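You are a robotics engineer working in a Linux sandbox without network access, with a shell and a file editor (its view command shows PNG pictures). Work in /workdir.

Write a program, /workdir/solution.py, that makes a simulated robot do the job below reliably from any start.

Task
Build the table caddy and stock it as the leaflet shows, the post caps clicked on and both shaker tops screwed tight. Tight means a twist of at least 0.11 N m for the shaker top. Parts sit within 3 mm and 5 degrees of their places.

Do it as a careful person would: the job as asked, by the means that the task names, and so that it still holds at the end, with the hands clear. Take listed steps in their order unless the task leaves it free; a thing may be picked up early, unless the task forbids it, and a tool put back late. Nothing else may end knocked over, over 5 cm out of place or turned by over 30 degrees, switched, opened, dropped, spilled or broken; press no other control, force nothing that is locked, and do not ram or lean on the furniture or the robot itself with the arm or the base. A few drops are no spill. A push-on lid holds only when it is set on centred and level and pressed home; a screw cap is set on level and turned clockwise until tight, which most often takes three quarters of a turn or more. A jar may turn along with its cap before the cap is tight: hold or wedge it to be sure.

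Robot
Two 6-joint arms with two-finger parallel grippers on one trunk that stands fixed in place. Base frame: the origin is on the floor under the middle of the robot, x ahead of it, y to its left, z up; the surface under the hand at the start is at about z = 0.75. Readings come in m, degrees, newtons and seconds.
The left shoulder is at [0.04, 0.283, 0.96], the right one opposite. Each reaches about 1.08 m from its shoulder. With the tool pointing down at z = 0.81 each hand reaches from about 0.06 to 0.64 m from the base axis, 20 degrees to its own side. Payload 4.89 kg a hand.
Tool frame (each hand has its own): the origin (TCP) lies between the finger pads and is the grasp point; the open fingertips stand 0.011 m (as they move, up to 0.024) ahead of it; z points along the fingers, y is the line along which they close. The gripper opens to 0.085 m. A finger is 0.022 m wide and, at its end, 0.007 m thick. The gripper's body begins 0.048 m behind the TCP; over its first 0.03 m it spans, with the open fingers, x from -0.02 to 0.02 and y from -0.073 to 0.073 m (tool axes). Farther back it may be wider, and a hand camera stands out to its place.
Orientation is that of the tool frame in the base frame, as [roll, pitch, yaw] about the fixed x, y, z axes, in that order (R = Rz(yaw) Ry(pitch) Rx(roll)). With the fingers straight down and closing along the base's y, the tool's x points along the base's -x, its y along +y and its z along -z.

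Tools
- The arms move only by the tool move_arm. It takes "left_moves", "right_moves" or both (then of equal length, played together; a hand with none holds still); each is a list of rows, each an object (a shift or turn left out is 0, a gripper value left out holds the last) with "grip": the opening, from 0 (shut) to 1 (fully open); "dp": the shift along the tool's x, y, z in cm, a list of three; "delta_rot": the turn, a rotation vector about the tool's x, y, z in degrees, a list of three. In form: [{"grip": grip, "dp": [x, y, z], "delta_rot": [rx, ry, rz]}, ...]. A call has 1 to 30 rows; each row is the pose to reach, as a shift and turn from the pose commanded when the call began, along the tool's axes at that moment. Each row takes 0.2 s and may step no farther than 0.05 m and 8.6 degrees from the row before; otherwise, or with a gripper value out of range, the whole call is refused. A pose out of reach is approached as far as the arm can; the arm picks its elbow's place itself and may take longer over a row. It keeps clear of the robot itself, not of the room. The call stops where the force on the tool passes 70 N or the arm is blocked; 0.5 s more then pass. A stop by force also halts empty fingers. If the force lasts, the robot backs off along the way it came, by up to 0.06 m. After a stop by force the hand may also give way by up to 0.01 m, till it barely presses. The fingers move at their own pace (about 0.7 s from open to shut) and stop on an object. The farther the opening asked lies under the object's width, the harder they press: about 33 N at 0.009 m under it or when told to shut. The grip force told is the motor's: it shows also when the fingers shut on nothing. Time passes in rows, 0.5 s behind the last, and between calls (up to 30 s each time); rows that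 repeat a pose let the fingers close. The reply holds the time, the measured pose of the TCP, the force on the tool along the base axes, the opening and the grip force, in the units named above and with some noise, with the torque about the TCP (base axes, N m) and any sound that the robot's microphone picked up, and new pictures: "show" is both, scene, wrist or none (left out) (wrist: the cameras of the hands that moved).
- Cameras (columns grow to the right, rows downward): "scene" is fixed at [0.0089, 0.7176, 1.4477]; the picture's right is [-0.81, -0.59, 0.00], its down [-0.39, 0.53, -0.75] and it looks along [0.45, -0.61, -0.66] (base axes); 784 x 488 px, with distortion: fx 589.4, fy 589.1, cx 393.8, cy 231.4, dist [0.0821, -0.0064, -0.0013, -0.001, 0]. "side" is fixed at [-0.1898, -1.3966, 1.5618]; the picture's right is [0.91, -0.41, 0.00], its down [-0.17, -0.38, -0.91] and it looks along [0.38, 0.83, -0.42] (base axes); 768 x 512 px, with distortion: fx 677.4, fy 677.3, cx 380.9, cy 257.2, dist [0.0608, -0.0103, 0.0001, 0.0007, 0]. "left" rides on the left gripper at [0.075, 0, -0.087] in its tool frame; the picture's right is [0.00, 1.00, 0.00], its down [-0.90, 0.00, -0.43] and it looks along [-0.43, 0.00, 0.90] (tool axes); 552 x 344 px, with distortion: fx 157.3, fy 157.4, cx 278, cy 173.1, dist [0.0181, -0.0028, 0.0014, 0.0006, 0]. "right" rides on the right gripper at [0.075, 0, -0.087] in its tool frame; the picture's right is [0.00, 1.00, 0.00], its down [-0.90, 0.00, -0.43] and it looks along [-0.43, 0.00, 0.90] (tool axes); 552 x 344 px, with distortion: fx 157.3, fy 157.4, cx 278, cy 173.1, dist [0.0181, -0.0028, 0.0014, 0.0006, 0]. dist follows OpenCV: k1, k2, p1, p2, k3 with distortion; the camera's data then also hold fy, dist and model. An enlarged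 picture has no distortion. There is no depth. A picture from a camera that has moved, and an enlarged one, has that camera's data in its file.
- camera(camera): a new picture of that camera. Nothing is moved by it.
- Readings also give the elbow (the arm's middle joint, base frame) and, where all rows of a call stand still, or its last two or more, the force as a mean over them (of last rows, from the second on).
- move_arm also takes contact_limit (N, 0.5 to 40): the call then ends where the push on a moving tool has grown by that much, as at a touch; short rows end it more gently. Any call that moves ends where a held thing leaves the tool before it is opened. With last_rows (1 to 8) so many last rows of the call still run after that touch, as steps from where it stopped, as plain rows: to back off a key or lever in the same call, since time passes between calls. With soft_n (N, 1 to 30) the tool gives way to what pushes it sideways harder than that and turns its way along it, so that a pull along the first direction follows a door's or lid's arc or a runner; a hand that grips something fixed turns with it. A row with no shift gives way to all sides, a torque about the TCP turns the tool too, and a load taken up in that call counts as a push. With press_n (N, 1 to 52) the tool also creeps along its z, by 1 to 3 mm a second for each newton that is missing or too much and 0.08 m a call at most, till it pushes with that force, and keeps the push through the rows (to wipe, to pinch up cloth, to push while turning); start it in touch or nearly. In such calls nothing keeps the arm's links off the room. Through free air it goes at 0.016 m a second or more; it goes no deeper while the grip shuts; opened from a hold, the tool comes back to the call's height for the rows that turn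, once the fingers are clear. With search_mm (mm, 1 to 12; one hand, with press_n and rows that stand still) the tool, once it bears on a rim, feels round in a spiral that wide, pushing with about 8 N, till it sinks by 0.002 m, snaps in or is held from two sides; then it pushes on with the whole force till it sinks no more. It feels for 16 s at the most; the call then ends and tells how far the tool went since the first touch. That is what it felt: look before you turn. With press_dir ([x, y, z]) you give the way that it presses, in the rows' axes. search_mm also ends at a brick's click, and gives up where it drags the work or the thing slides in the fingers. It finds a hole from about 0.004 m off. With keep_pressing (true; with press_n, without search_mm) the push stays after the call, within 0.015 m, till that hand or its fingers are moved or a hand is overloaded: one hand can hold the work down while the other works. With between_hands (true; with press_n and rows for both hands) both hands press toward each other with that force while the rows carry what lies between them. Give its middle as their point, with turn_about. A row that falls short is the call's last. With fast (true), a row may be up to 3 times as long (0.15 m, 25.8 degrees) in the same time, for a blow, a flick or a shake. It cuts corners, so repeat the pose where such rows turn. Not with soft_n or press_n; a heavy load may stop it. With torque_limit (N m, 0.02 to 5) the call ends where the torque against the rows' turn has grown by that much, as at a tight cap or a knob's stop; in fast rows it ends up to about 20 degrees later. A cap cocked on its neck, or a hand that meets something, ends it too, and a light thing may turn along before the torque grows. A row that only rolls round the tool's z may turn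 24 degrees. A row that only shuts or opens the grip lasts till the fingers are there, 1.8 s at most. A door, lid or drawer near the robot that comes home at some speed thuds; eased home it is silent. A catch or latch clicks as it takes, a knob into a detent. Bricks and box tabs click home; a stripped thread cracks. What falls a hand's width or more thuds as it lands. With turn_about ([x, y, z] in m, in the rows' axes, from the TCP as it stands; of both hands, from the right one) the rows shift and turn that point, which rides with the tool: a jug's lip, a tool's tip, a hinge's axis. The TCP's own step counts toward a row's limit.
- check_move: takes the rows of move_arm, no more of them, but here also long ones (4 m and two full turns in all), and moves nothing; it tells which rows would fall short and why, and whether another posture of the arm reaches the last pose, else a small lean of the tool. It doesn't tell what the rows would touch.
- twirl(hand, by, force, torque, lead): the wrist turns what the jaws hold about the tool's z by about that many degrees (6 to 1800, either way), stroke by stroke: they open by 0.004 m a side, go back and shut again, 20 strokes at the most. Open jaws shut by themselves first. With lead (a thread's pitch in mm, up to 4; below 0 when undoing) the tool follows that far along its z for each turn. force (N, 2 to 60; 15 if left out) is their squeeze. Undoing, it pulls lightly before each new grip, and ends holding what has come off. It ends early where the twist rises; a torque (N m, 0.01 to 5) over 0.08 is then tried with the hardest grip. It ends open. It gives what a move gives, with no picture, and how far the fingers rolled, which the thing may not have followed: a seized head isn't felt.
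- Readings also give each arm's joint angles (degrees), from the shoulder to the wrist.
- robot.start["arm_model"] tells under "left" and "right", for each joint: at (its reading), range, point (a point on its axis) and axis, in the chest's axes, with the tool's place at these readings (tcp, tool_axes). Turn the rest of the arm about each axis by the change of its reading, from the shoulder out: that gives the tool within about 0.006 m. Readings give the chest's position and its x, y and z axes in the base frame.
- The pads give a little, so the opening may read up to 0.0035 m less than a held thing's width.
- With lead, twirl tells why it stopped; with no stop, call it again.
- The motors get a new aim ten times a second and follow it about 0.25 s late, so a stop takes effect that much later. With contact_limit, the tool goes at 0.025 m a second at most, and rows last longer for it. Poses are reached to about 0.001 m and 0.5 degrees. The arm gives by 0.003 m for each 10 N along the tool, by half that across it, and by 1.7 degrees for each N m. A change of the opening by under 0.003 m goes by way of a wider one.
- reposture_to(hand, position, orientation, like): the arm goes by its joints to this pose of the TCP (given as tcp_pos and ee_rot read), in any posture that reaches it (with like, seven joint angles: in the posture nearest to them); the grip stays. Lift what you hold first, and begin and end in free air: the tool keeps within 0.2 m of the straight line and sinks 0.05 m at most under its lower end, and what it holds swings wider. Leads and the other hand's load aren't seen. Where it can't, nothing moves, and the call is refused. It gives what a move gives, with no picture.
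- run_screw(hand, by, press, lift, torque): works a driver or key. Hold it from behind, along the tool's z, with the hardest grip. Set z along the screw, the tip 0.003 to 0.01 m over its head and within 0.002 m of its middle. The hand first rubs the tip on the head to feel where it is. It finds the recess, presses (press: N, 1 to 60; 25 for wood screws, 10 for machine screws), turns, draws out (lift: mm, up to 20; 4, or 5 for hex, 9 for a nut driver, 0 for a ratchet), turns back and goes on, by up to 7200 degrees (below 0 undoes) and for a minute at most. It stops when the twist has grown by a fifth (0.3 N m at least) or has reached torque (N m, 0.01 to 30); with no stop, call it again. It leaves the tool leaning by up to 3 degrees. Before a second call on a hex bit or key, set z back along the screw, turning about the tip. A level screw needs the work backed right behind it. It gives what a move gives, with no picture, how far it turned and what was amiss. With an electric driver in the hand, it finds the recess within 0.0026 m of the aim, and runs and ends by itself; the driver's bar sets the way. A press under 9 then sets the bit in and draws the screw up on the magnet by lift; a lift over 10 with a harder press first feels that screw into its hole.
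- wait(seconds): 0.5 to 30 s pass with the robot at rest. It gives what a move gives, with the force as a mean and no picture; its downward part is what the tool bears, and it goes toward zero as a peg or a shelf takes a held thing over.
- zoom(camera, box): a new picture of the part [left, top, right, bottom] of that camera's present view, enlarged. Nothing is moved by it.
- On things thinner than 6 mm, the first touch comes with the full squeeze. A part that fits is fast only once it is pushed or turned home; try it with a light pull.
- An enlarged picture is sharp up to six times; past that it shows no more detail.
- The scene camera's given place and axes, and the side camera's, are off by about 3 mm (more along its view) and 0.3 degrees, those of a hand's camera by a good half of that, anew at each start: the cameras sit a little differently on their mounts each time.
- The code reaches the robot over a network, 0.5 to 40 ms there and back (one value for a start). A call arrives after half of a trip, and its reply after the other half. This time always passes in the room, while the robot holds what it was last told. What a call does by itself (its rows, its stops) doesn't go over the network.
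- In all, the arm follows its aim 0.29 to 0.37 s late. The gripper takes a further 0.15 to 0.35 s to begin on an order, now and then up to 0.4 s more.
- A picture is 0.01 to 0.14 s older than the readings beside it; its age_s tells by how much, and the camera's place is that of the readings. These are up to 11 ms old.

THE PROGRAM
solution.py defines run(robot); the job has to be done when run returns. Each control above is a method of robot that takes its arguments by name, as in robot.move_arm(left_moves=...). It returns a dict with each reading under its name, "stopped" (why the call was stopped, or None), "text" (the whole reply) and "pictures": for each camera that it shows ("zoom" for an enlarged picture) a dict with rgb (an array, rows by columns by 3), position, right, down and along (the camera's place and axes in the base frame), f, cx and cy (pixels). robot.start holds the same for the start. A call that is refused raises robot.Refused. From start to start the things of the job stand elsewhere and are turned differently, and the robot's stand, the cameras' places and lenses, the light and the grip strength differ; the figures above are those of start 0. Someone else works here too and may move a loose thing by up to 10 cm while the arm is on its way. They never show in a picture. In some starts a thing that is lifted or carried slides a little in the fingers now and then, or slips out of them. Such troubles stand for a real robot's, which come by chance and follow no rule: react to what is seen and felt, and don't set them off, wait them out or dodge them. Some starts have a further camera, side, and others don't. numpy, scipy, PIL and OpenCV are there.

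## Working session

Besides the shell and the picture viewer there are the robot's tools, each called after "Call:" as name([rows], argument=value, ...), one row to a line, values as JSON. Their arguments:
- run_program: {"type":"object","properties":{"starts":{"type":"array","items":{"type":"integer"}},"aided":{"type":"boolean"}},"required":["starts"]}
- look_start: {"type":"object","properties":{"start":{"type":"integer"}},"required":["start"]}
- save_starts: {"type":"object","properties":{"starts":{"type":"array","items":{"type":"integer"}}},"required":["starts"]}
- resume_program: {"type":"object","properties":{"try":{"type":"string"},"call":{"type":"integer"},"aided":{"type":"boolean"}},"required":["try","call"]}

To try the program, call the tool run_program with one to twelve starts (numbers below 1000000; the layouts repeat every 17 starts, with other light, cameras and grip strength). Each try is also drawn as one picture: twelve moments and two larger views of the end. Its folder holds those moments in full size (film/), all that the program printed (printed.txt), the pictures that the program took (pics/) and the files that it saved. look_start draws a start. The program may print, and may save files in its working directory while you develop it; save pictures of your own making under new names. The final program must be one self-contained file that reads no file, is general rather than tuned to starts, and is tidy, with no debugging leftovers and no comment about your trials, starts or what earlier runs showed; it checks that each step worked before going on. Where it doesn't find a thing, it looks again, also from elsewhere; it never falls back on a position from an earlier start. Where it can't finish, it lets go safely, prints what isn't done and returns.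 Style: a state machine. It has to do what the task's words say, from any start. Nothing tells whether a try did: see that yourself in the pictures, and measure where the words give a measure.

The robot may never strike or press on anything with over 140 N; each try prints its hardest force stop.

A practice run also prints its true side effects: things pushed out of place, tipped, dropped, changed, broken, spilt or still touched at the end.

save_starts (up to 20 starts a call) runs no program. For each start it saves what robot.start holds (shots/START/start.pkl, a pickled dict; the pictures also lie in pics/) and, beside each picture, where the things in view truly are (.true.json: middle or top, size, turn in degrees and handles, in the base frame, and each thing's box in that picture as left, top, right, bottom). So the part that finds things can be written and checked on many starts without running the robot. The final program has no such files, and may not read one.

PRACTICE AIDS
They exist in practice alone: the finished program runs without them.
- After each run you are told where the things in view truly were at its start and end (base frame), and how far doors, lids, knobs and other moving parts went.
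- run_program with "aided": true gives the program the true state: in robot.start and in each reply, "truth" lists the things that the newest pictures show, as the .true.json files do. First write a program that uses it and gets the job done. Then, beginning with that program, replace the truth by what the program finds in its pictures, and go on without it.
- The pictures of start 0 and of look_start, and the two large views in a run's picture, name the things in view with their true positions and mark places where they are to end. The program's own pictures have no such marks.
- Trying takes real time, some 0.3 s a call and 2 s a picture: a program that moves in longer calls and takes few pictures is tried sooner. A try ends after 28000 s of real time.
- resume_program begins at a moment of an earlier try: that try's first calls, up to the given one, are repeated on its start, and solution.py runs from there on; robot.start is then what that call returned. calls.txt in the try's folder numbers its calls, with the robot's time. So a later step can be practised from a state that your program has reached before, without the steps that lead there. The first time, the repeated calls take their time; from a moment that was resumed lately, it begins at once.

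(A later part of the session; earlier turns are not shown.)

```bash
cd /workdir; wc -l dev/src/*.py; cat dev/src/10_geom.py dev/src/20_shape.py dev/src/30_parts.py
```

```text
   124 dev/src/10_geom.py
   142 dev/src/20_shape.py
   159 dev/src/30_parts.py
   186 dev/src/40_sight.py
   198 dev/src/45_find.py
   236 dev/src/50_arm.py
   149 dev/src/60_world.py
   139 dev/src/65_moves.py
   193 dev/src/67_finder.py
    61 dev/src/70_grasp.py
   228 dev/src/75_hands.py
   161 dev/src/80_fitter.py
   239 dev/src/90_job.py
  2215 total
"""Build the table caddy and stock it as its leaflet shows.

The program is a state machine (class Job).  It finds every part by fitting a
model of it to pictures from the hand cameras, plans grasps and paths against a
model of the table, and checks each step by sight and touch before it goes on.
Lengths are in metres, except in the drawings of the shapes, which are in mm.
"""
import collections
import functools
import itertools
import math

import cv2
import numpy as np
from scipy import ndimage
from scipy.spatial import ConvexHull
from scipy.spatial.transform import Rotation

MM = 1e-3
X, Y, Z = np.eye(3)
TABLE = 0.75


class Trouble(Exception):
    """A step did not go as planned; the state machine decides what follows."""


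# ------------------------------------------------------------------ geometry

def unit(v):
    v = np.asarray(v, float)
    return v / (np.linalg.norm(v, axis=-1, keepdims=True) + 1e-12)


def norm(v):
    return np.linalg.norm(v, axis=-1)


def pose(R=np.eye(3), p=(0, 0, 0)):
    """The 4 x 4 pose (or stack of poses) with axes R and origin p."""
    R, p = np.asarray(R, float), np.asarray(p, float)
    T = np.zeros(np.broadcast_shapes(R.shape[:-2], p.shape[:-1]) + (4, 4))
    T[..., :3, :3], T[..., :3, 3], T[..., 3, 3] = R, p, 1
    return T


def shift(x=0.0, y=0.0, z=0.0):
    return pose(p=(x, y, z))


def rotation(rotvec):
    return Rotation.from_rotvec(rotvec).as_matrix()


def spin(axis, degrees):
    """A turn (or stack of turns) about an axis through the origin."""
    return pose(rotation(np.radians(degrees)[..., None] * np.asarray(axis, float)))


def inv(T):
    R = np.swapaxes(T[..., :3, :3], -1, -2)
    return pose(R, -(R @ T[..., :3, 3:])[..., 0])


def apply(T, points):
    """Points (N x 3) carried by a pose, or by each of a stack of poses."""
    return np.asarray(points) @ np.swapaxes(T[..., :3, :3], -1, -2) + T[..., None, :3, 3]


def at(T, point):
    return T[..., :3, :3] @ np.asarray(point, float) + T[..., :3, 3]


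def moved(T, by):
    """The pose shifted along the axes that it is given in."""
    return pose(T[..., :3, :3], T[..., :3, 3] + by)


def turned(T, rotvec, about):
    """The pose turned (radians) about a point."""
    R = rotation(rotvec)
    return pose(R @ T[..., :3, :3], (R @ (T[..., :3, 3] - about)[..., None])[..., 0] + about)


def trued(T):
    """The pose without the rounding errors that its axes have gathered."""
    return frame(T[:3, 1], T[:3, 2], T[:3, 3])


def turn_between(A, B):
    """The rotation vector (radians) that takes the axes of A to those of B."""
    return Rotation.from_matrix(B[..., :3, :3] @ np.swapaxes(A[..., :3, :3], -1, -2)).as_rotvec()


def angle_between(A, B):
    return np.degrees(norm(turn_between(A, B)))


def blend(A, B, share):
    share = np.asarray(share, float)[..., None]
    return pose(rotation(share * turn_between(A, B)) @ A[:3, :3], A[:3, 3] + share * (B[:3, 3] - A[:3, 3]))


def swing(a, b):
    """The shortest rotation vector that takes direction a to direction b."""
    axis = np.cross(a, b)
    return unit(axis) * np.arctan2(norm(axis), np.sum(a * b, -1))[..., None]


def tilt(T):
    return np.degrees(np.arccos(np.clip(T[..., 2, 2], -1, 1)))


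def heading(T):
    return math.degrees(math.atan2(T[1, 0], T[0, 0]))


def frame(y, z, origin):
    x, z = unit(np.cross(y, z)), unit(z)
    return pose(np.stack([x, np.cross(z, x), z], -1), origin)


DOWN = pose(np.diag([-1.0, 1.0, -1.0]))


# -------------------------------------------------------------------- shapes

class Shape:
    """A rigid body: solids for hiding and collision, edge samples for fitting.

    An edge sample is a point on the core line of a rounded edge, with the
    edge's direction, the normals of its two faces and its radius."""

    def __init__(self, spacing=4.0):
        self.spacing, self.solids, self._samples = spacing, [], []

    def edge(self, start, end, a, b, radius=0.3):
        start, end, a, b = (np.array(v, float) for v in (start, end, a, b))
        count = max(2, int(norm(end - start) / self.spacing))
        for share in np.arange(1, count + 1) / (count + 1):
            core = start + share * (end - start) - radius * (a + b) / (1 + a @ b)
            self._samples.append([*core * MM, *unit(end - start), *a, *b, radius * MM])

    def rim(self, centre, r, a, b, radius=0.3, arc=(0, 360)):
        """A circular edge; a and b are the normals of its faces as (outward, upward)."""
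        count = max(2, int(math.radians(arc[1] - arc[0]) * r / self.spacing))
        for R in spin(Z, arc[0] + (np.arange(count) + 0.5) / count * (arc[1] - arc[0]))[:, :3, :3]:
            na, nb = R @ unit([a[0], 0, a[1]]), R @ unit([b[0], 0, b[1]])
            core = np.array(centre) + r * R[:, 0] - radius * (na + nb) / (1 + na @ nb)
            self._samples.append([*core * MM, *R[:, 1], *na, *nb, radius * MM])

    def solid(self, low, high, corner=0.0):
        """A box whose upright edges are rounded by corner."""
        low, high = np.minimum(low, high) * MM, np.maximum(low, high) * MM
        self.solids.append(((low + high) / 2, (high - low) / 2, corner * MM))

    def block(self, low, high, corner=0.3, radius=0.3, ends=(-1, 1)):
        """A solid with its edges: the upright ones, and the rims at the given ends."""
        self.solid(low, high, corner if corner > 1 else 0)
        low, high = np.minimum(low, high).astype(float), np.maximum(low, high).astype(float)
        middle, half = (low + high) / 2, (high - low) / 2
        for k, (a, b) in enumerate([(X, Y), (Y, -X), (-X, -Y), (-Y, X)]):
            upright = middle + (a + b) * half
            self.edge(upright - half * Z, upright + half * Z, a, b, corner)
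            for end in ends:
                side, reach = middle + (a + end * Z) * half, b * (half - corner)
                if norm(reach) > 0.5:
                    self.edge(side - reach, side + reach, a, end * Z, radius)
                if corner > 1:
                    self.rim(upright - corner * (a + b) + end * half * Z, corner, (1, 0), (0, end),
                             radius, (90 * k, 90 * k + 90))

    def cylinder(self, r, bottom, top, radius=0.3, ends=(-1, 1), x=0.0, y=0.0):
        self.block((x - r, y - r, bottom), (x + r, y + r, top), r, radius, ends)

    def plate(self, outline, thickness, radius=0.4):
        """The edges of a board with this anticlockwise outline in x and z."""
        points = np.array([(x, 0, z) for x, z in outline], float)
        normals = np.cross(Y, unit(np.roll(points, -1, 0) - points))
        for k, start in enumerate(points):
            for side in (-Y, Y):
                self.edge(start + side * thickness / 2, points[(k + 1) % len(points)] + side * thickness / 2,
                          normals[k], side, radius)
            if np.cross(normals[k - 1], normals[k])[1] < -0.9:
                self.edge(start - Y * thickness / 2, start + Y * thickness / 2, normals[k - 1], normals[k], radius)

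    def add(self, other, offset):
        offset = np.array(offset) * MM
        self._samples += [[*(sample[:3] + offset), *sample[3:]] for sample in other._samples]
        self.solids += [(centre + offset, half, corner) for centre, half, corner in other.solids]

    def finish(self):
        samples = np.array(self._samples)
        self.core, self.along, self.a, self.b = (samples[:, k:k + 3] for k in (0, 3, 6, 9))
        self.radius, self.outward = samples[:, 12], unit(self.a + self.b)
        self.skin = self.core + self.radius[:, None] * self.outward
        self.low = np.min([centre - half for centre, half, _ in self.solids], 0)
        self.high = np.max([centre + half for centre, half, _ in self.solids], 0)
        self.middle, self.reach = (self.low + self.high) / 2, norm(self.high - self.low) / 2
        self.hull = self.skin[ConvexHull(self.skin).vertices]
        self.probes = np.vstack([self._frame_of(*solid) for solid in self.solids]).astype(np.float32)
        return self

    def _frame_of(self, centre, half, corner):
        """Points along the twelve edges of a solid."""
        lines = [np.linspace(-h, h, 2 + int(2 * h / MM / max(4, self.spacing))) for h in half]
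        points = np.vstack([np.stack(np.meshgrid(*(line if j == k else line[[0, -1]] for j, line in enumerate(lines))), -1).reshape(-1, 3)
                            for k in range(3)])
        inner = np.clip(points[:, :2], corner - half[:2], half[:2] - corner)
        points[:, :2] = inner + corner * unit(points[:, :2] - inner)
        return centre + points

    def distance(self, points):
        """The signed distance of points (in the shape's frame) from its solids."""
        best = np.full(points.shape[:-1], np.inf, np.float32)
        for centre, half, corner in self.solids:
            x, y, z = (np.abs(points[..., k] - np.float32(centre[k])) - np.float32(half[k] - corner * (k < 2))
                       for k in range(3))
            side = np.hypot(np.maximum(x, 0), np.maximum(y, 0)) + np.minimum(np.maximum(x, y), 0) - np.float32(corner)
            best = np.minimum(best, np.hypot(np.maximum(side, 0), np.maximum(z, 0)) + np.minimum(np.maximum(side, z), 0))
        return best

    def nearest(self, points, limit):
        """For each set of points, its least distance from the solids, up to a limit."""
        near = np.all((points > self.low - limit) & (points < self.high + limit), -1)
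        distances = np.full(near.shape, limit, np.float32)
        distances[near] = self.distance(points[near])
        return np.minimum(distances.min(-1), limit)

    def gap(self, other, poses, limit):
        """The gap to another shape at each of its poses in this one's frame, up to a limit."""
        gaps, back = np.full(len(poses), limit), inv(poses)
        near = (self.distance(at(poses, other.middle)) < other.reach + limit) & (other.distance(at(back, self.middle)) < self.reach + limit)
        if near.any():
            gaps[near] = np.minimum(self.nearest(apply(poses[near].astype(np.float32), other.probes), limit),
                                    other.nearest(apply(back[near].astype(np.float32), self.probes), limit))
        return gaps

    def hides(self, eye, points):
        """Which of the points the solids hide from the eye."""
        hidden = np.zeros(len(points), bool)
        ray = eye - points
        ray = np.where(np.abs(ray) < 1e-9, 1e-9, ray)
        for centre, half, corner in self.solids:
            start, half = points - centre, half - 0.2 * MM
            first, second = (-half - start) / ray, (half - start) / ray
            enter, leave = np.minimum(first, second).max(1), np.maximum(first, second).min(1)
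            if corner:
                r = math.hypot(half[0] - corner, half[1] - corner) + corner - 0.3 * MM
                a, b = np.sum(ray[:, :2] ** 2, 1), np.sum(start[:, :2] * ray[:, :2], 1)
                root = np.sqrt(np.maximum(b * b - a * (np.sum(start[:, :2] ** 2, 1) - r * r), 0))
                enter, leave = np.maximum(enter, (-b - root) / a), np.minimum(leave, (-b + root) / a)
            hidden |= np.maximum(enter, 0) < np.minimum(leave, 1)
        return hidden

    def contour(self, eye):
        """Edge points as the eye sees them, their normals, which show, and which are outline."""
        sight = eye - self.core
        front_a, front_b = (np.sum(n * sight, 1) > self.radius for n in (self.a, self.b))
        grazing = unit(np.cross(self.along, sight))
        grazing *= np.sign(np.sum(grazing * self.outward, 1))[:, None]
        outline = front_a != front_b
        normals = np.where(outline[:, None], grazing, self.outward)
        points = self.core + self.radius[:, None] * normals
        return points, normals, outline | (front_a & front_b & (self.radius < 2.5 * MM)), outline



# ------------------------------------------------------------ the kit's parts

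POST = (114, 54.5)
FLOOR, WALL, STUD = 18, 73, 81
SHOULDER, TIGHT, NECK = 64.3, 66.2, 78
MAT_TOP = 8 * MM
CORNERS = list(itertools.product((-1, 1), repeat=2))


def base_shape():
    shape = Shape()
    shape.block((-125, -65.8, 0), (125, 65.8, FLOOR), corner=1, radius=1, ends=(1,))
    for a, b in CORNERS:
        for u0, v0, u1, v1 in [(-4.25, -4.25, 9, 9), (-9, 3, -4.25, 9), (3, -9, 9, -4.25), (-9, -9, -3, -3)]:
            shape.block((a * (POST[0] + u0), b * (POST[1] + v0), FLOOR), (a * (POST[0] + u1), b * (POST[1] + v1), WALL), ends=(1,))
        shape.cylinder(3.45, WALL, STUD, radius=1.9, ends=(1,), x=a * POST[0], y=b * POST[1])
    return shape.finish()


def board_shape(right_half):
    """A board from the right half of its outline, which runs from the foot to the top."""
    shape = Shape()
    shape.plate(right_half + [(-x, z) for x, z in reversed(right_half)], 5)
    shape.solid((-max(right_half)[0], -2.5, 0), (max(right_half)[0], 2.5, 55))
    return shape


def handle_shape():
    shape = board_shape([(111, 0), (111, 27.5), (117, 27.5), (117, 0), (127, 0), (127, 55), (61.5, 55), (61.5, 27.5),
                         (55.5, 27.5), (55.5, 55), (47.5, 55), (47.5, 135), (32.5, 150)])
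    shape.plate([(-35, 112), (-35, 136), (35, 136), (35, 112)], 5)
    shape.solid((-47.5, -2.5, 55), (47.5, 2.5, 139))
    shape.solid((-39, -2.5, 139), (39, 2.5, 150))
    return shape.finish()


def pot_shape(neck, top, bore=None):
    shape = Shape(3)
    shape.block((-20.4, -20.4, 0), (20.4, 20.4, SHOULDER), corner=5.8, radius=0.7)
    if top > NECK:
        shape.rim((0, 0, SHOULDER), bore, (-1, 0), (0, 1))
        shape.solid((-neck, -neck, SHOULDER), (neck, neck, top), neck)
    else:
        shape.cylinder(neck, SHOULDER, top, radius=0.4 if bore else 1.4, ends=(1,))
        if bore:
            shape.rim((0, 0, top), bore, (-1, 0), (0, 1))
    return shape.finish()


def lid_shape(r, side, crown, top, bore, crease):
    """A cylinder, bored from below, that tapers to a flat crown."""
    shape, slope = Shape(2), (top - side, r - crown)
    shape.cylinder(r, 0, side, ends=(-1,))
    shape.rim((0, 0, 0), bore, (-1, 0), (0, -1))
    shape.rim((0, 0, side), r, (1, 0), slope)
    shape.rim((0, 0, top), crown, slope, (0, 1), radius=crease)
    shape.solid((-crown, -crown, side), (crown, crown, top), crown)
    return shape.finish()


def shaker_shape():
    """A pot with its top screwed on."""
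    shape = Shape(3)
    shape.block((-20.4, -20.4, 0), (20.4, 20.4, SHOULDER), corner=5.8, radius=0.7)
    shape.add(TOP.shape, (0, 0, TIGHT))
    return shape.finish()


def box_shape(length, width, height, radius=0.5, spacing=5):
    shape = Shape(spacing)
    shape.block((-length / 2, -width / 2, 0), (length / 2, width / 2, height), corner=radius, radius=radius)
    return shape.finish()


def mat_shape():
    """The mat.  Fingertips may brush it, so its solid is lower than its edges."""
    shape = box_shape(258, 258, MAT_TOP / MM, spacing=8)
    shape.solids.clear()
    shape.solid((-129, -129, 0), (129, 129, 5))
    return shape.finish()


def rack_shape(boards):
    """The rack with its cheeks; with boards, as it looks when full."""
    shape = Shape(6)
    shape.block((-129.5, -108.5, 0), (129.5, 108.5, 8), ends=(1,))
    for kind, x, y in RACK:
        if boards:
            shape.add(kind.shape, (x, y, 8))
        else:
            for side in (-1, 1):
                shape.solid((x - 34, y + side * 3.5, 8), (x + 34, y + side * 10, 21))
    return shape.finish()


class Kind:
    """A kind of thing: its shape, its colour, and the size of the blob that it makes from above.

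    A colour is given by the middle and width of log(red / green) and log(blue / green), and by bounds
    on the log brightness, all taken relative to the room."""

    def __init__(self, name, shape, colour, blob, tint=0.5, flips=()):
        self.name, self.shape, self.colour, self.blob, self.tint = name, shape, colour, blob * MM, tint
        self.flips = np.array([turned(np.eye(4), np.radians(flip), shape.middle) for flip in [0 * Z, *flips]])
        inside = np.random.default_rng(0).uniform(shape.low, shape.high, (20000, 3))
        self.inside = inside[shape.distance(inside) < -1.5 * MM][:40]
        self.sparse, gaps = [], np.ones(len(shape.skin))
        while len(self.sparse) < 110:
            self.sparse.append(gaps.argmax())
            gaps = np.minimum(gaps, norm(shape.skin - shape.skin[gaps.argmax()]))

    def righted(self, T):
        """Of the poses that look the same as T, the most upright."""
        return T @ self.flips[np.argmin(tilt(T @ self.flips).round())]


WALNUT, OAK = (0.25, 0.08, -0.14, 0.1, -9, 9), (0.21, 0.08, -0.34, 0.1, -9, 9)
SLATE = (-0.1, 0.05, 0.12, 0.06, -9, 9)
BASE = Kind("base", base_shape(), WALNUT, 60)
MAT = Kind("mat", mat_shape(), SLATE, 90)
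LONG = Kind("long board", board_shape([(109.5, 0), (109.5, 55)]).finish(), OAK, 30, flips=[180 * Y])
END = Kind("end board", board_shape([(50, 0), (50, 55), (3, 55), (3, 27.5)]).finish(), OAK, 25)
HANDLE = Kind("handle", handle_shape(), OAK, 40)
DIVIDER = Kind("divider", board_shape([(3, 27.5), (3, 0), (51.5, 0), (51.5, 55)]).finish(), WALNUT, 25)
CAP = Kind("post cap", lid_shape(12, 10.8, 8.3, 14.5, 3.7, 2.6), (0.2, 0.12, -0.9, 0.3, -9, 9), 8)
TOP = Kind("shaker top", lid_shape(17.5, 13.2, 14.55, 16.3, 14, 0.3), (-0.02, 0.06, 0.06, 0.08, 0.15, 9), 10)
SALT = Kind("salt pot", pot_shape(13.1, NECK, 10.8), (0, 0.05, 0.03, 0.06, 0.2, 9), 15)
PEPPER = Kind("pepper pot", pot_shape(13.1, NECK, 10.8), (0, 0.12, 0.05, 0.12, -9, -0.1), 15, tint=0.2)
SHAKER = Kind("shaker", shaker_shape(), SALT.colour, 15)
CHILLI = Kind("chilli pot", pot_shape(16.7, 76.7), (0.72, 0.3, -0.02, 0.14, -9, 9), 15)
PICKS = Kind("toothpick pot", pot_shape(13, 80, 15), (-0.4, 0.15, 0.33, 0.13, -9, 9), 15)
WAD = Kind("napkin wad", box_shape(104, 38, 104), (0.04, 0.04, -0.05, 0.05, 0.1, 9), 22, flips=[90 * Y, 180 * Y, 270 * Y])
CARTON = Kind("sugar carton", box_shape(101.8, 38.9, 67.5), (-0.49, 0.13, -0.35, 0.13, -9, 9), 22, flips=[180 * Y])
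LEAFLET, LEAFLET_LEAN = Kind("leaflet", box_shape(150, 426, 300, spacing=12), WAD.colour, 90), 31
RACK = [(DIVIDER, -68, -86), (DIVIDER, 68, -86), (END, -68, -43), (END, 68, -43), (LONG, 0, 0), (LONG, 0, 43), (HANDLE, 0, 86)]
EMPTY_RACK = Kind("rack", rack_shape(False), SLATE, 70)
FULL_RACK = Kind("rack", rack_shape(True), (0.22, 0.08, -0.3, 0.14, -9, 9), 70)
FULL_RACK.inside = np.vstack([kind.inside[:8] + np.array([x, y, 8]) * MM for kind, x, y in RACK])
FLAT, POTS, LIDS = (BASE, MAT, EMPTY_RACK, FULL_RACK), (SALT, PEPPER, CHILLI, PICKS, SHAKER), (CAP, TOP)
BOARDS, PACKS = (LONG, END, HANDLE, DIVIDER), (WAD, CARTON)


def seat(x, y, z=FLOOR, yaw=0):
    return shift(x * MM, y * MM, z * MM) @ spin(Z, yaw)


# The leaflet's steps; each lists its parts with their seats in the frame of the base.
STEPS = [
    [(LONG, seat(0, b * POST[1])) for b in (1, -1)],
    [(END, seat(a * POST[0], 0, yaw=90)) for a in (1, -1)],
    [(HANDLE, seat(0, 0))],
    [(DIVIDER, seat(a * 58.5, 0, yaw=90)) for a in (1, -1)],
    [(CAP, seat(a * POST[0], b * POST[1], WALL)) for a, b in CORNERS],
    [(kind, seat(a * 84.4, b * 25.6)) for kind, (a, b) in zip((SALT, CHILLI, PEPPER, PICKS), CORNERS)],
    [(TOP, seat(a * 84.4, -25.6, FLOOR + TIGHT)) for a in (-1, 1)],
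    [(CARTON, seat(0, -27.25))],
    [(WAD, seat(0, 27.25))]]
```

```bash
cd /workdir; cat dev/src/40_sight.py dev/src/45_find.py
```

```text
# ---------------------------------------------------------------------- sight

CAMERA = frame(unit([-0.9026, 0, -0.4305]), unit([-0.4305, 0, 0.9026]), (0.075, 0, -0.087))
FRAME, FOCAL = np.array([552, 344]), 157.3


class Camera:
    """What is known of a hand camera's errors: how it sits, the bias of its given place, its colour cast."""

    def __init__(self):
        self.mount, self.bias, self.count, self.cast = np.zeros(6), np.zeros(6), 0, np.zeros(2)

    def compare(self, given, tcp):
        nominal = tcp @ CAMERA
        self.count += 1
        self.bias += (np.r_[(nominal - given)[:3, 3], turn_between(given, nominal)] - self.bias) / self.count

    def correct(self, given):
        steady = pose(cv2.Rodrigues(self.bias[3:])[0] @ given[:3, :3], given[:3, 3] + self.bias[:3])
        return steady @ pose(cv2.Rodrigues(self.mount[3:])[0], self.mount[:3])


class View:
    """An enlarged picture from a hand camera, and the things that stood in its way."""

    def __init__(self, picture, camera, tcp, screens=()):
        self.rgb, self.camera, self.screens = picture["rgb"], camera, list(screens)
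        self.given = frame(picture["down"], picture["along"], picture["position"])
        camera.compare(self.given, tcp)
        self.focal, self.centre = picture["f"], np.array([picture["cx"], picture["cy"]])
        self.size = np.array(self.rgb.shape[1::-1])
        self.tone = cv2.GaussianBlur(np.sqrt(self.rgb.astype(np.float32) + 8), (0, 0), 0.8)
        self.shrink = min(1.0, (self.given[2, 3] - TABLE) / self.focal / (1.3 * MM))
        self._maps = {}

    @property
    def pose(self):
        return self.camera.correct(self.given)

    @property
    def eye(self):
        return self.pose[:3, 3]

    def project(self, points):
        T = self.pose
        local = (points - T[:3, 3]) @ T[:3, :3]
        return self.focal * local[..., :2] / np.maximum(local[..., 2:], 0.005) + self.centre

    def within(self, pixels, border=2):
        return np.all((pixels > border) & (pixels < self.size - 1 - border), -1)

    def hues(self):
        """The picture, shrunk, as log(red / green), log(blue / green) and log brightness."""
        small = cv2.resize(self.rgb, None, fx=self.shrink, fy=self.shrink, interpolation=cv2.INTER_AREA)
        red, green, blue = np.log(small.astype(np.float32) + 4).transpose(2, 0, 1)
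        return np.dstack([red - green, blue - green, green - np.median(green)])

    def grain(self):
        """The shrunk picture's edges, as strength times the cosine and sine of twice their direction."""
        small = cv2.resize(np.sqrt(self.rgb.astype(np.float32) + 8), None, fx=self.shrink, fy=self.shrink, interpolation=cv2.INTER_AREA)
        dx, dy = (cv2.Sobel(small, -1, *order) / 8 for order in ((1, 0), (0, 1)))
        doubled = np.dstack([np.sum(dx * dx - dy * dy, 2), np.sum(2 * dx * dy, 2)])
        return cv2.GaussianBlur(doubled / (norm(doubled)[..., None] + 0.45 ** 2), (0, 0), 0.7)

    def likeness(self, colour):
        if colour not in self._maps:
            red, red_width, blue, blue_width, darkest, lightest = colour
            off = (self.hues[..., :2] - self.camera.cast - (red, blue)) / (red_width, blue_width)
            bounds = np.clip(0.5 + 2.5 * np.minimum(self.hues[..., 2] - darkest, lightest - self.hues[..., 2]), 0, 1)
            self._maps[colour] = cv2.GaussianBlur((bounds / (1 + (np.sum(off ** 2, 2) / 2) ** 2)).astype(np.float32), (0, 0), 0.7)
        return self._maps[colour]

    def sample(self, image, pixels):
        """Values of a shrunk picture at pixels of the full one; 0 outside it."""
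        return cv2.remap(image, ((pixels + 0.5) * self.shrink - 0.5).astype(np.float32), None, cv2.INTER_LINEAR)

    def resemblance(self, kind, poses):
        """For each pose, sums and their counts: of matching edges, of the colour within, of the colour around."""
        shape, index, count = kind.shape, kind.sparse, len(kind.sparse)
        local = (inv(self.pose) @ poses).astype(np.float32)
        points = apply(local, np.vstack([shape.skin[index], kind.inside, shape.middle]).astype(np.float32))
        rays = points[..., :2] / np.maximum(points[..., 2:], 0.005)
        pixels = np.float32(self.focal) * rays + self.centre.astype(np.float32)
        seen, eye = self.within(pixels), inv(local)[:, :3, 3]
        front_a, front_b = (eye @ n[index].T > np.sum(n * shape.core, 1)[index] for n in (shape.a, shape.b))
        outline = seen[:, :count] & (front_a != front_b)
        shown = outline | (seen[:, :count] & front_a & (shape.radius[index] < 2.5 * MM))
        along = shape.along[index].astype(np.float32) @ np.swapaxes(local[:, :3, :3], 1, 2)
        u, v = (along[..., k] - rays[:, :count, k] * along[..., 2] for k in (0, 1))
        grain = self.sample(self.grain, pixels[:, :count])
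        agree = (grain[..., 0] * (v * v - u * u) - grain[..., 1] * 2 * u * v) / (u * u + v * v + 1e-9)
        outward = np.stack([v, -u], -1) / (np.hypot(u, v)[..., None] + 1e-9)
        outward *= np.sign(np.sum(outward * (pixels[:, :count] - pixels[:, -1:]), -1))[..., None]
        lopsided = norm(np.sum((agree * outline)[..., None] * outward, 1))
        likeness = self.likeness(kind.colour)
        around = self.sample(likeness, pixels[:, :count] + outward * np.float32(3 / self.shrink))
        return np.array([np.sum(agree * shown, 1) - 0.6 * lopsided, shown.sum(1),
                         self.sample(likeness, pixels[:, count:]).sum(1), seen[:, count:].sum(1),
                         np.sum(around * outline, 1), outline.sum(1)])

    def screened(self, points, others=()):
        """Which of the points lie behind the hands or behind one of the others (shape, pose)."""
        hidden, eye, middle = np.zeros(len(points), bool), self.eye, points.mean(0)
        way, spread = unit(middle - eye), norm(points - middle).max()
        for shape, T in [*self.screens, *others]:
            offset = at(T, shape.middle) - eye
            if norm(offset - way * np.clip(offset @ way, 0, norm(middle - eye))) < shape.reach + spread:
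                back = inv(T)
                hidden |= shape.hides(at(back, eye), apply(back, points))
        return hidden

    def edges(self, shape, T, reach, others=()):
        """For each contour point in sight: the picture's edges within reach pixels across it."""
        eye = at(inv(T), self.eye)
        points, normals, shown, outline = shape.contour(eye)
        index = np.flatnonzero(shown & self.within(self.project(apply(T, points))))
        probes = points[index] + 0.4 * MM * normals[index]
        if len(index):
            index = index[~(shape.hides(eye, probes) | self.screened(apply(T, probes), others))]
        if len(index) < 4:
            return None
        points = apply(T, points[index])
        pixels = self.project(points)
        along = unit(self.project(points + MM * shape.along[index] @ T[:3, :3].T) - pixels)
        across = np.stack([-along[:, 1], along[:, 0]], 1)
        line = pixels[:, None] + np.arange(-reach - 2, reach + 3)[:, None] * across[:, None]
        tone = sum(cv2.remap(self.tone, (line + k * along[:, None]).astype(np.float32), None, cv2.INTER_LINEAR,
                             borderMode=cv2.BORDER_REPLICATE) for k in (-1.5, 0, 1.5))
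        slope = norm(tone[:, 2:] - tone[:, :-2]) / 6
        before, here, after = slope[:, :-2], slope[:, 1:-1], slope[:, 2:]
        offsets = np.arange(-reach, reach + 1) + np.clip(
            0.5 * (before - after) / np.minimum(before - 2 * here + after, -1e-6), -0.5, 0.5)
        strengths = ((here > before) & (here >= after)) * here ** 2 / (here ** 2 + 0.25 ** 2)
        return Edges(index, points, across, offsets, strengths, outline[index])

    def gradients(self, edges, middle):
        """How the edges move across themselves with a shift and turn of the thing, and of the mount."""
        T = self.pose
        local = (edges.points - T[:3, 3]) @ T[:3, :3]
        pull = np.column_stack([edges.across, -np.sum(edges.across * local[:, :2], 1) / local[:, 2]]) * self.focal / local[:, 2:]
        world = pull @ T[:3, :3].T
        return np.hstack([world, np.cross(edges.points - middle, world)]), -np.hstack([pull, np.cross(local, pull)])


Edges = collections.namedtuple("Edges", "index points across offsets strengths outline")
Fit = collections.namedtuple("Fit", "pose support count doubt")
MOUNT_PLAY = np.array([0.002] * 3 + [0.003] * 3)


def freedom(shifts, degrees, T=np.eye(4)):
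    """The motions that a fit may make: likely shifts (mm) and turns along the axes of T."""
    return np.kron(np.eye(2), T[:3, :3]) * np.concatenate([np.ones(3) * shifts * MM, np.radians(np.ones(3) * degrees)])


def fit(shape, T, views, free, others=(), reaches=(10, 6, 3), cameras=()):
    """Refine a pose till the shape's contour lies on the pictures' edges; the given cameras are refined with it."""
    state = np.concatenate([np.zeros(6), *(camera.mount / MOUNT_PLAY for camera in cameras)])
    for reach in reaches:
        middle, rows, found = at(T, shape.middle), [], []
        for view in views:
            edges = view.edges(shape, T, reach, others)
            if edges:
                of_thing, of_mount = view.gradients(edges, middle)
                rows.append(np.hstack([of_thing @ free, *(of_mount * MOUNT_PLAY * (c is view.camera) for c in cameras)]))
                found.append(edges)
        if not found:
            return Fit(T, 0.0, 0, np.full(6, np.inf))
        J, offsets, strengths = np.vstack(rows), np.vstack([e.offsets for e in found]), np.vstack([e.strengths for e in found])
        step = np.zeros(len(state))
        for blur in np.geomspace(reach / 2, max(0.7, reach / 5), 8):
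            votes = strengths * np.exp(-0.5 * ((offsets - (J @ step)[:, None]) / blur) ** 2)
            total = votes.sum(1)
            weights = total / (total + 0.2) / blur ** 2
            normal = J.T @ (J * weights[:, None]) + np.eye(len(state))
            step = np.linalg.solve(normal, J.T @ (weights * (votes * offsets).sum(1) / (total + 1e-9)) - state)
        state += step
        motion = free @ step[:6]
        T = trued(moved(turned(T, motion[3:], middle), motion[:3]))
        for k, camera in enumerate(cameras, 1):
            camera.mount = state[6 * k:6 * k + 6] * MOUNT_PLAY
    doubt = np.sqrt(np.diag(free @ np.linalg.inv(normal)[:6, :6] @ free.T))
    return Fit(T, float(np.minimum(total, 1).mean()), len(total), doubt)


# ------------------------------------------------------------ finding a thing

RANDOM = np.random.default_rng(0)
QUARTER_TURNS = pose(Rotation.create_group("O").as_matrix())
CELL = 0.004
GRID = np.stack(np.meshgrid(np.arange(0.16, 1.0, CELL), np.arange(-0.72, 0.76, CELL), [TABLE], indexing="ij"), -1)[:, :, 0]


def cells(points):
    """The cells of GRID under the points."""
    index = np.round((points[..., :2] - GRID[0, 0, :2]) / CELL).astype(int)
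    return np.clip(index[..., 0], 0, GRID.shape[0] - 1), np.clip(index[..., 1], 0, GRID.shape[1] - 1)


def relief(sweeps):
    """Heights above the table (NaN where unseen), from stereo between successive views of sweeps along y."""
    layer, pixel, votes = 0.008, 1.7 * MM, np.zeros((*GRID.shape[:2], 36), np.float32)
    matcher = cv2.StereoSGBM_create(-4, 64, 5, P1=400, P2=3000, disp12MaxDiff=1, uniquenessRatio=12,
                                    speckleWindowSize=60, speckleRange=1, mode=cv2.STEREO_SGBM_MODE_HH)
    for sweep in sweeps:
        for pair in itertools.pairwise(sorted(sweep, key=lambda view: view.eye[1])):
            first, second = pair
            plane = np.stack(np.meshgrid(np.arange(0.1, 1.05, pixel), first.eye[1] + np.arange(-0.32, 0.32, pixel),
                                         [TABLE], indexing="ij"), -1)[:, :, 0]
            pixels = [view.project(plane).astype(np.float32) for view in pair]
            flats = [cv2.remap(view.tone, uv, None, cv2.INTER_LINEAR) for view, uv in zip(pair, pixels)]
            both = first.within(pixels[0]) & second.within(pixels[1])
            parallax = matcher.compute(*(cv2.convertScaleAbs(f, alpha=110 / np.median(f[both])) for f in flats)) / 16 * pixel
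            keep = first.within(pixels[0], 6) & (parallax > -3 * pixel)
            keep &= second.within(second.project(plane - parallax[..., None] * Y), 6)
            rise = parallax[keep] / (parallax[keep] + second.eye[1] - first.eye[1])
            points = plane[keep] + rise[:, None] * (first.eye - plane[keep])
            hits = np.zeros(votes.shape, np.uint8)
            hits[(*cells(points), np.clip(np.round((points[:, 2] - TABLE) / layer).astype(int), 0, 35))] = 1
            votes += ndimage.maximum_filter(hits, (1, 1, 3))
    solid = ndimage.uniform_filter(votes, (3, 3, 1)) > 1.7
    heights = solid.any(2) * np.maximum(34 - np.argmax(solid[..., ::-1], 2), 0) * layer
    covered = sum(view.within(view.project(GRID)) for sweep in sweeps for view in sweep) > 3
    return np.where(covered | solid.any(2), heights, np.nan)


def find_leaflet(heights):
    """The pose of the leaflet with the space behind it, as a list of one or none.  It shows in the relief as a long slope."""
    def densest(values, width):
        marks = np.arange(-1, 1, 0.002)
        counts = np.searchsorted(np.sort(values), marks + width / 2) - np.searchsorted(np.sort(values), marks - width / 2)
        return counts.max(), marks[counts == counts.max()].mean()

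    points = (GRID + heights[..., None] * Z)[(heights > 0.018) & (GRID[..., 0] > 0.6)]
    leans = shift(z=TABLE) @ spin(Z, np.arange(-25, 26)) @ spin(Y, LEAFLET_LEAN)
    lean = max(leans, key=lambda T: densest(apply(inv(T), points)[:, 0], 0.01)[0])
    local, size = apply(inv(lean), points), LEAFLET.shape.high
    depth = densest(local[:, 0], 0.01)[1]
    count, middle = densest(local[np.abs(local[:, 0] - depth) < 0.005, 1], 2 * size[1])
    return [lean @ shift(depth + size[0], middle, depth * math.tan(math.radians(LEAFLET_LEAN)))] * int(count > 150)


def blobs(kind, views, heights):
    """Spots on the table, likeliest first, where the views agree on a blob of the kind's colour (and height)."""
    middle = min(kind.shape.middle[2] + 4 * MM, 0.04)
    share, seen = 0, 0
    for view in views:
        pixels = view.project(GRID + middle * Z)
        share, seen = share + view.sample(view.likeness(kind.colour), pixels), seen + view.within(pixels)
    share = share / np.maximum(seen, 1)
    if kind in (*POTS, TOP):
        share += 0.6 * (np.abs(heights - 0.02) < 0.015 if kind is TOP else np.abs(heights - 0.065) < 0.035)
    size = kind.blob / CELL
    blob = ndimage.gaussian_filter(share, 0.7 * size) - 0.8 * ndimage.gaussian_filter(share, 2.2 * size)
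    peaks = (blob == ndimage.maximum_filter(blob, int(1 + 2 * size))) & (blob > 0.03) & (GRID[..., 1] < 0.62) & (np.abs(GRID[..., 0] - 0.5) < 0.3)
    return (GRID[peaks] + middle * Z)[np.argsort(-blob[peaks])]


def facing(views, point, count=4):
    """Up to count views, spread over those that show the point."""
    shown = sorted((view for view in views if view.within(view.project(point), 15)), key=lambda view: view.eye[1])
    return [shown[k] for k in np.unique(np.linspace(0, len(shown) - 1, count).round().astype(int))] if shown else []


def resemblance(kind, poses, views):
    """A score for each pose, near 1 for the true one.  A thing is likelier to stand than to lean or lie."""
    edges, shown, within, inside, around, outline = sum(view.resemblance(kind, poses) for view in views)
    contrast = within / np.maximum(inside, 40) - around / np.maximum(outline, 20)
    return edges / np.maximum(shown, 60) + kind.tint * contrast - 0.04 * np.minimum(tilt(poses) / 15, 1)


def colouring(kind, T, views):
    """From 0 to 1: how much of the thing has the colour of its kind."""
    within, inside = sum(view.resemblance(kind, T[None]) for view in views)[2:4, 0]
    return within / max(inside, 1)


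def stands_out(kind, T, heights):
    """From 0 to 1: how well the relief rises with the thing and falls off around it."""
    within, middle = apply(T, kind.inside), at(T, kind.shape.middle)
    around = middle + (kind.shape.reach + 0.008) * apply(spin(Z, np.arange(0, 360, 15)), X[None])[:, 0]
    return np.mean(heights[cells(within)] > within[:, 2] - TABLE - 0.007) * np.mean(~(heights[cells(around)] > middle[2] - TABLE + 0.012))


def grounded(shape, poses, highest=0.02):
    """The poses, raised or lowered till the thing's lowest point is on the table, or at most so high above it."""
    foot = apply(poses, shape.hull)[..., 2].min(-1) - TABLE
    return moved(poses, (np.clip(foot, 0, highest) - foot)[..., None] * Z)


def jostled(shape, poses, free):
    motion = RANDOM.standard_normal((len(poses), 6)) @ free.T
    return moved(turned(poses, motion[:, 3:], at(poses, shape.middle)), motion[:, :3])


def breed(kind, poses, views, free, resting=True):
    """Breed the likeliest of the poses for some rounds, with ever smaller changes.  Gives the best score and pose."""
    for size in 0.62 ** np.arange(6):
        scores = resemblance(kind, poses, views)
        best = poses[np.argsort(-scores)[:int(5 + 35 * size)]]
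        young = jostled(kind.shape, np.repeat(best, 400 // len(best), 0), free * size)
        if resting:
            rolled = best[0] @ shift(*kind.shape.middle) @ QUARTER_TURNS @ shift(*-kind.shape.middle)
            young = grounded(kind.shape, np.concatenate([young, rolled]))
        poses = np.concatenate([best, young])
    return scores.max(), kind.righted(best[0])


def search(kind, spot, views, enough=9.0):
    """The best score and pose of a thing that stands, leans or lies near a spot."""
    count, results = 6000 if kind in FLAT else 1200, []
    rests = [np.eye(4), spin(X, RANDOM.uniform(10, 50, count)) @ spin(Z, 90 * RANDOM.integers(0, 4, count)),
             RANDOM.choice(QUARTER_TURNS[tilt(QUARTER_TURNS) > 45], count)]
    for rest in rests[:1] if kind in FLAT else rests:
        poses = spin(Z, RANDOM.uniform(0, 360, count)) @ rest @ shift(*-kind.shape.middle)
        poses = grounded(kind.shape, moved(poses, spot + RANDOM.normal(0, 0.3 * kind.blob + MM, (count, 3))), 0)
        if kind in FLAT:
            results.append(breed(kind, poses, views, freedom((10, 10, 0), (0, 0, 6))))
        else:
            results.append(breed(kind, moved(poses, Z * 8 * MM * RANDOM.integers(0, 2, (count, 1))), views, freedom(3, 7)))
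        if results[-1][0] > enough:
            break
    return max(results, key=lambda result: result[0])


def best_fit(shape, starts, views, free, others, reaches=(10, 6, 4, 3)):
    """The best of the fits from several starts; the first start has a small lead."""
    rough = [fit(shape, T, views, free, others, reaches[:-1]) for T in starts]
    best = max(range(len(rough)), key=lambda k: rough[k].support + 0.02 * (k == 0))
    return fit(shape, rough[best].pose, views, free, others, reaches[-1:] * 2)


def level(shape, T):
    """The pose with its most nearly level face made level, resting on the nearest of the usual supports."""
    up = T[:3, np.argmax(np.abs(T[2, :3]))]
    T = turned(T, swing(up * np.sign(up[2]), Z), at(T, shape.middle))
    rises = TABLE + np.array([0, MAT_TOP, FLOOR * MM]) - apply(T, shape.hull)[:, 2].min()
    return moved(T, Z * rises[np.argmin(np.abs(rises))])


def identify(kind, guess, views, others):
    """The best fit of a loose thing near a guessed pose, from close views."""
    shape, reaches = kind.shape, (10, 6, 4, 3, 2)
    if kind in BOARDS and tilt(guess) < 4:
        standing = fit(shape, guess, views, freedom((2, 1, 0.3), (2, 0.02, 0.7), guess), others, reaches)
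        if standing.support > 0.6:
            return standing
    found = search(kind, at(guess, shape.middle), views, 0.9)[1]
    starts = [found, level(shape, found), guess]
    if kind in (*LIDS, END, DIVIDER):
        starts += [moved(turned(found, math.pi * found[:3, 1], at(found, shape.middle)), Z * rise * MM) for rise in (-3, 0, 3)]
    fits = [fit(shape, T, views, freedom(3, 3), others, reaches) for T in starts]
    best = max(fits, key=lambda result: result.support - 0.03 * (tilt(kind.righted(result.pose)) > 60))
    resting = level(shape, best.pose)
    if norm(apply(resting, shape.hull) - apply(best.pose, shape.hull)).max() < 4 * MM:
        resting = fit(shape, resting, views, freedom((2, 2, 0.2), (0.1, 0.1, 3)), others, reaches[1:])
        best = resting if resting.support > best.support - 0.05 else best
    return best._replace(pose=kind.righted(best.pose))


def detect(kind, views, heights, taken, tries, least=0.3):
    """Likely poses of things of a kind, with their scores, best first, away from the (shape, pose) pairs that are taken."""
    def vacant(point):
        return kind in FLAT or all(shape.distance(at(inv(T), point)[None])[0] > 3 * MM for shape, T in taken)

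    found = []
    for spot in [spot for spot in blobs(kind, views, heights) if vacant(spot) and facing(views, spot)][:tries]:
        near = facing(views, spot)
        score, T = search(kind, spot, near, 0.9)
        if kind is FULL_RACK:
            slots = [T @ spin(Z, turn) @ shift(y=slot * 43 * MM) for turn in (0, 180) for slot in (-2, -1, 0, 1, 2)]
            score, T = max((breed(kind, S[None], near, freedom((6, 6, 0), (0, 0, 3))) for S in slots), key=lambda result: result[0])
        if kind in (*POTS, *LIDS, CARTON):
            score += 0.3 * (stands_out(kind, T, heights) - 0.7)
        found.append((score, T))
    kept = []
    for score, T in sorted(found, key=lambda entry: -entry[0]):
        middle = at(T, kind.shape.middle)
        if score > least and vacant(middle) and all(norm((middle - at(S, kind.shape.middle))[:2]) > 0.02 for _, S in kept):
            kept.append((score, T))
    return kept
```

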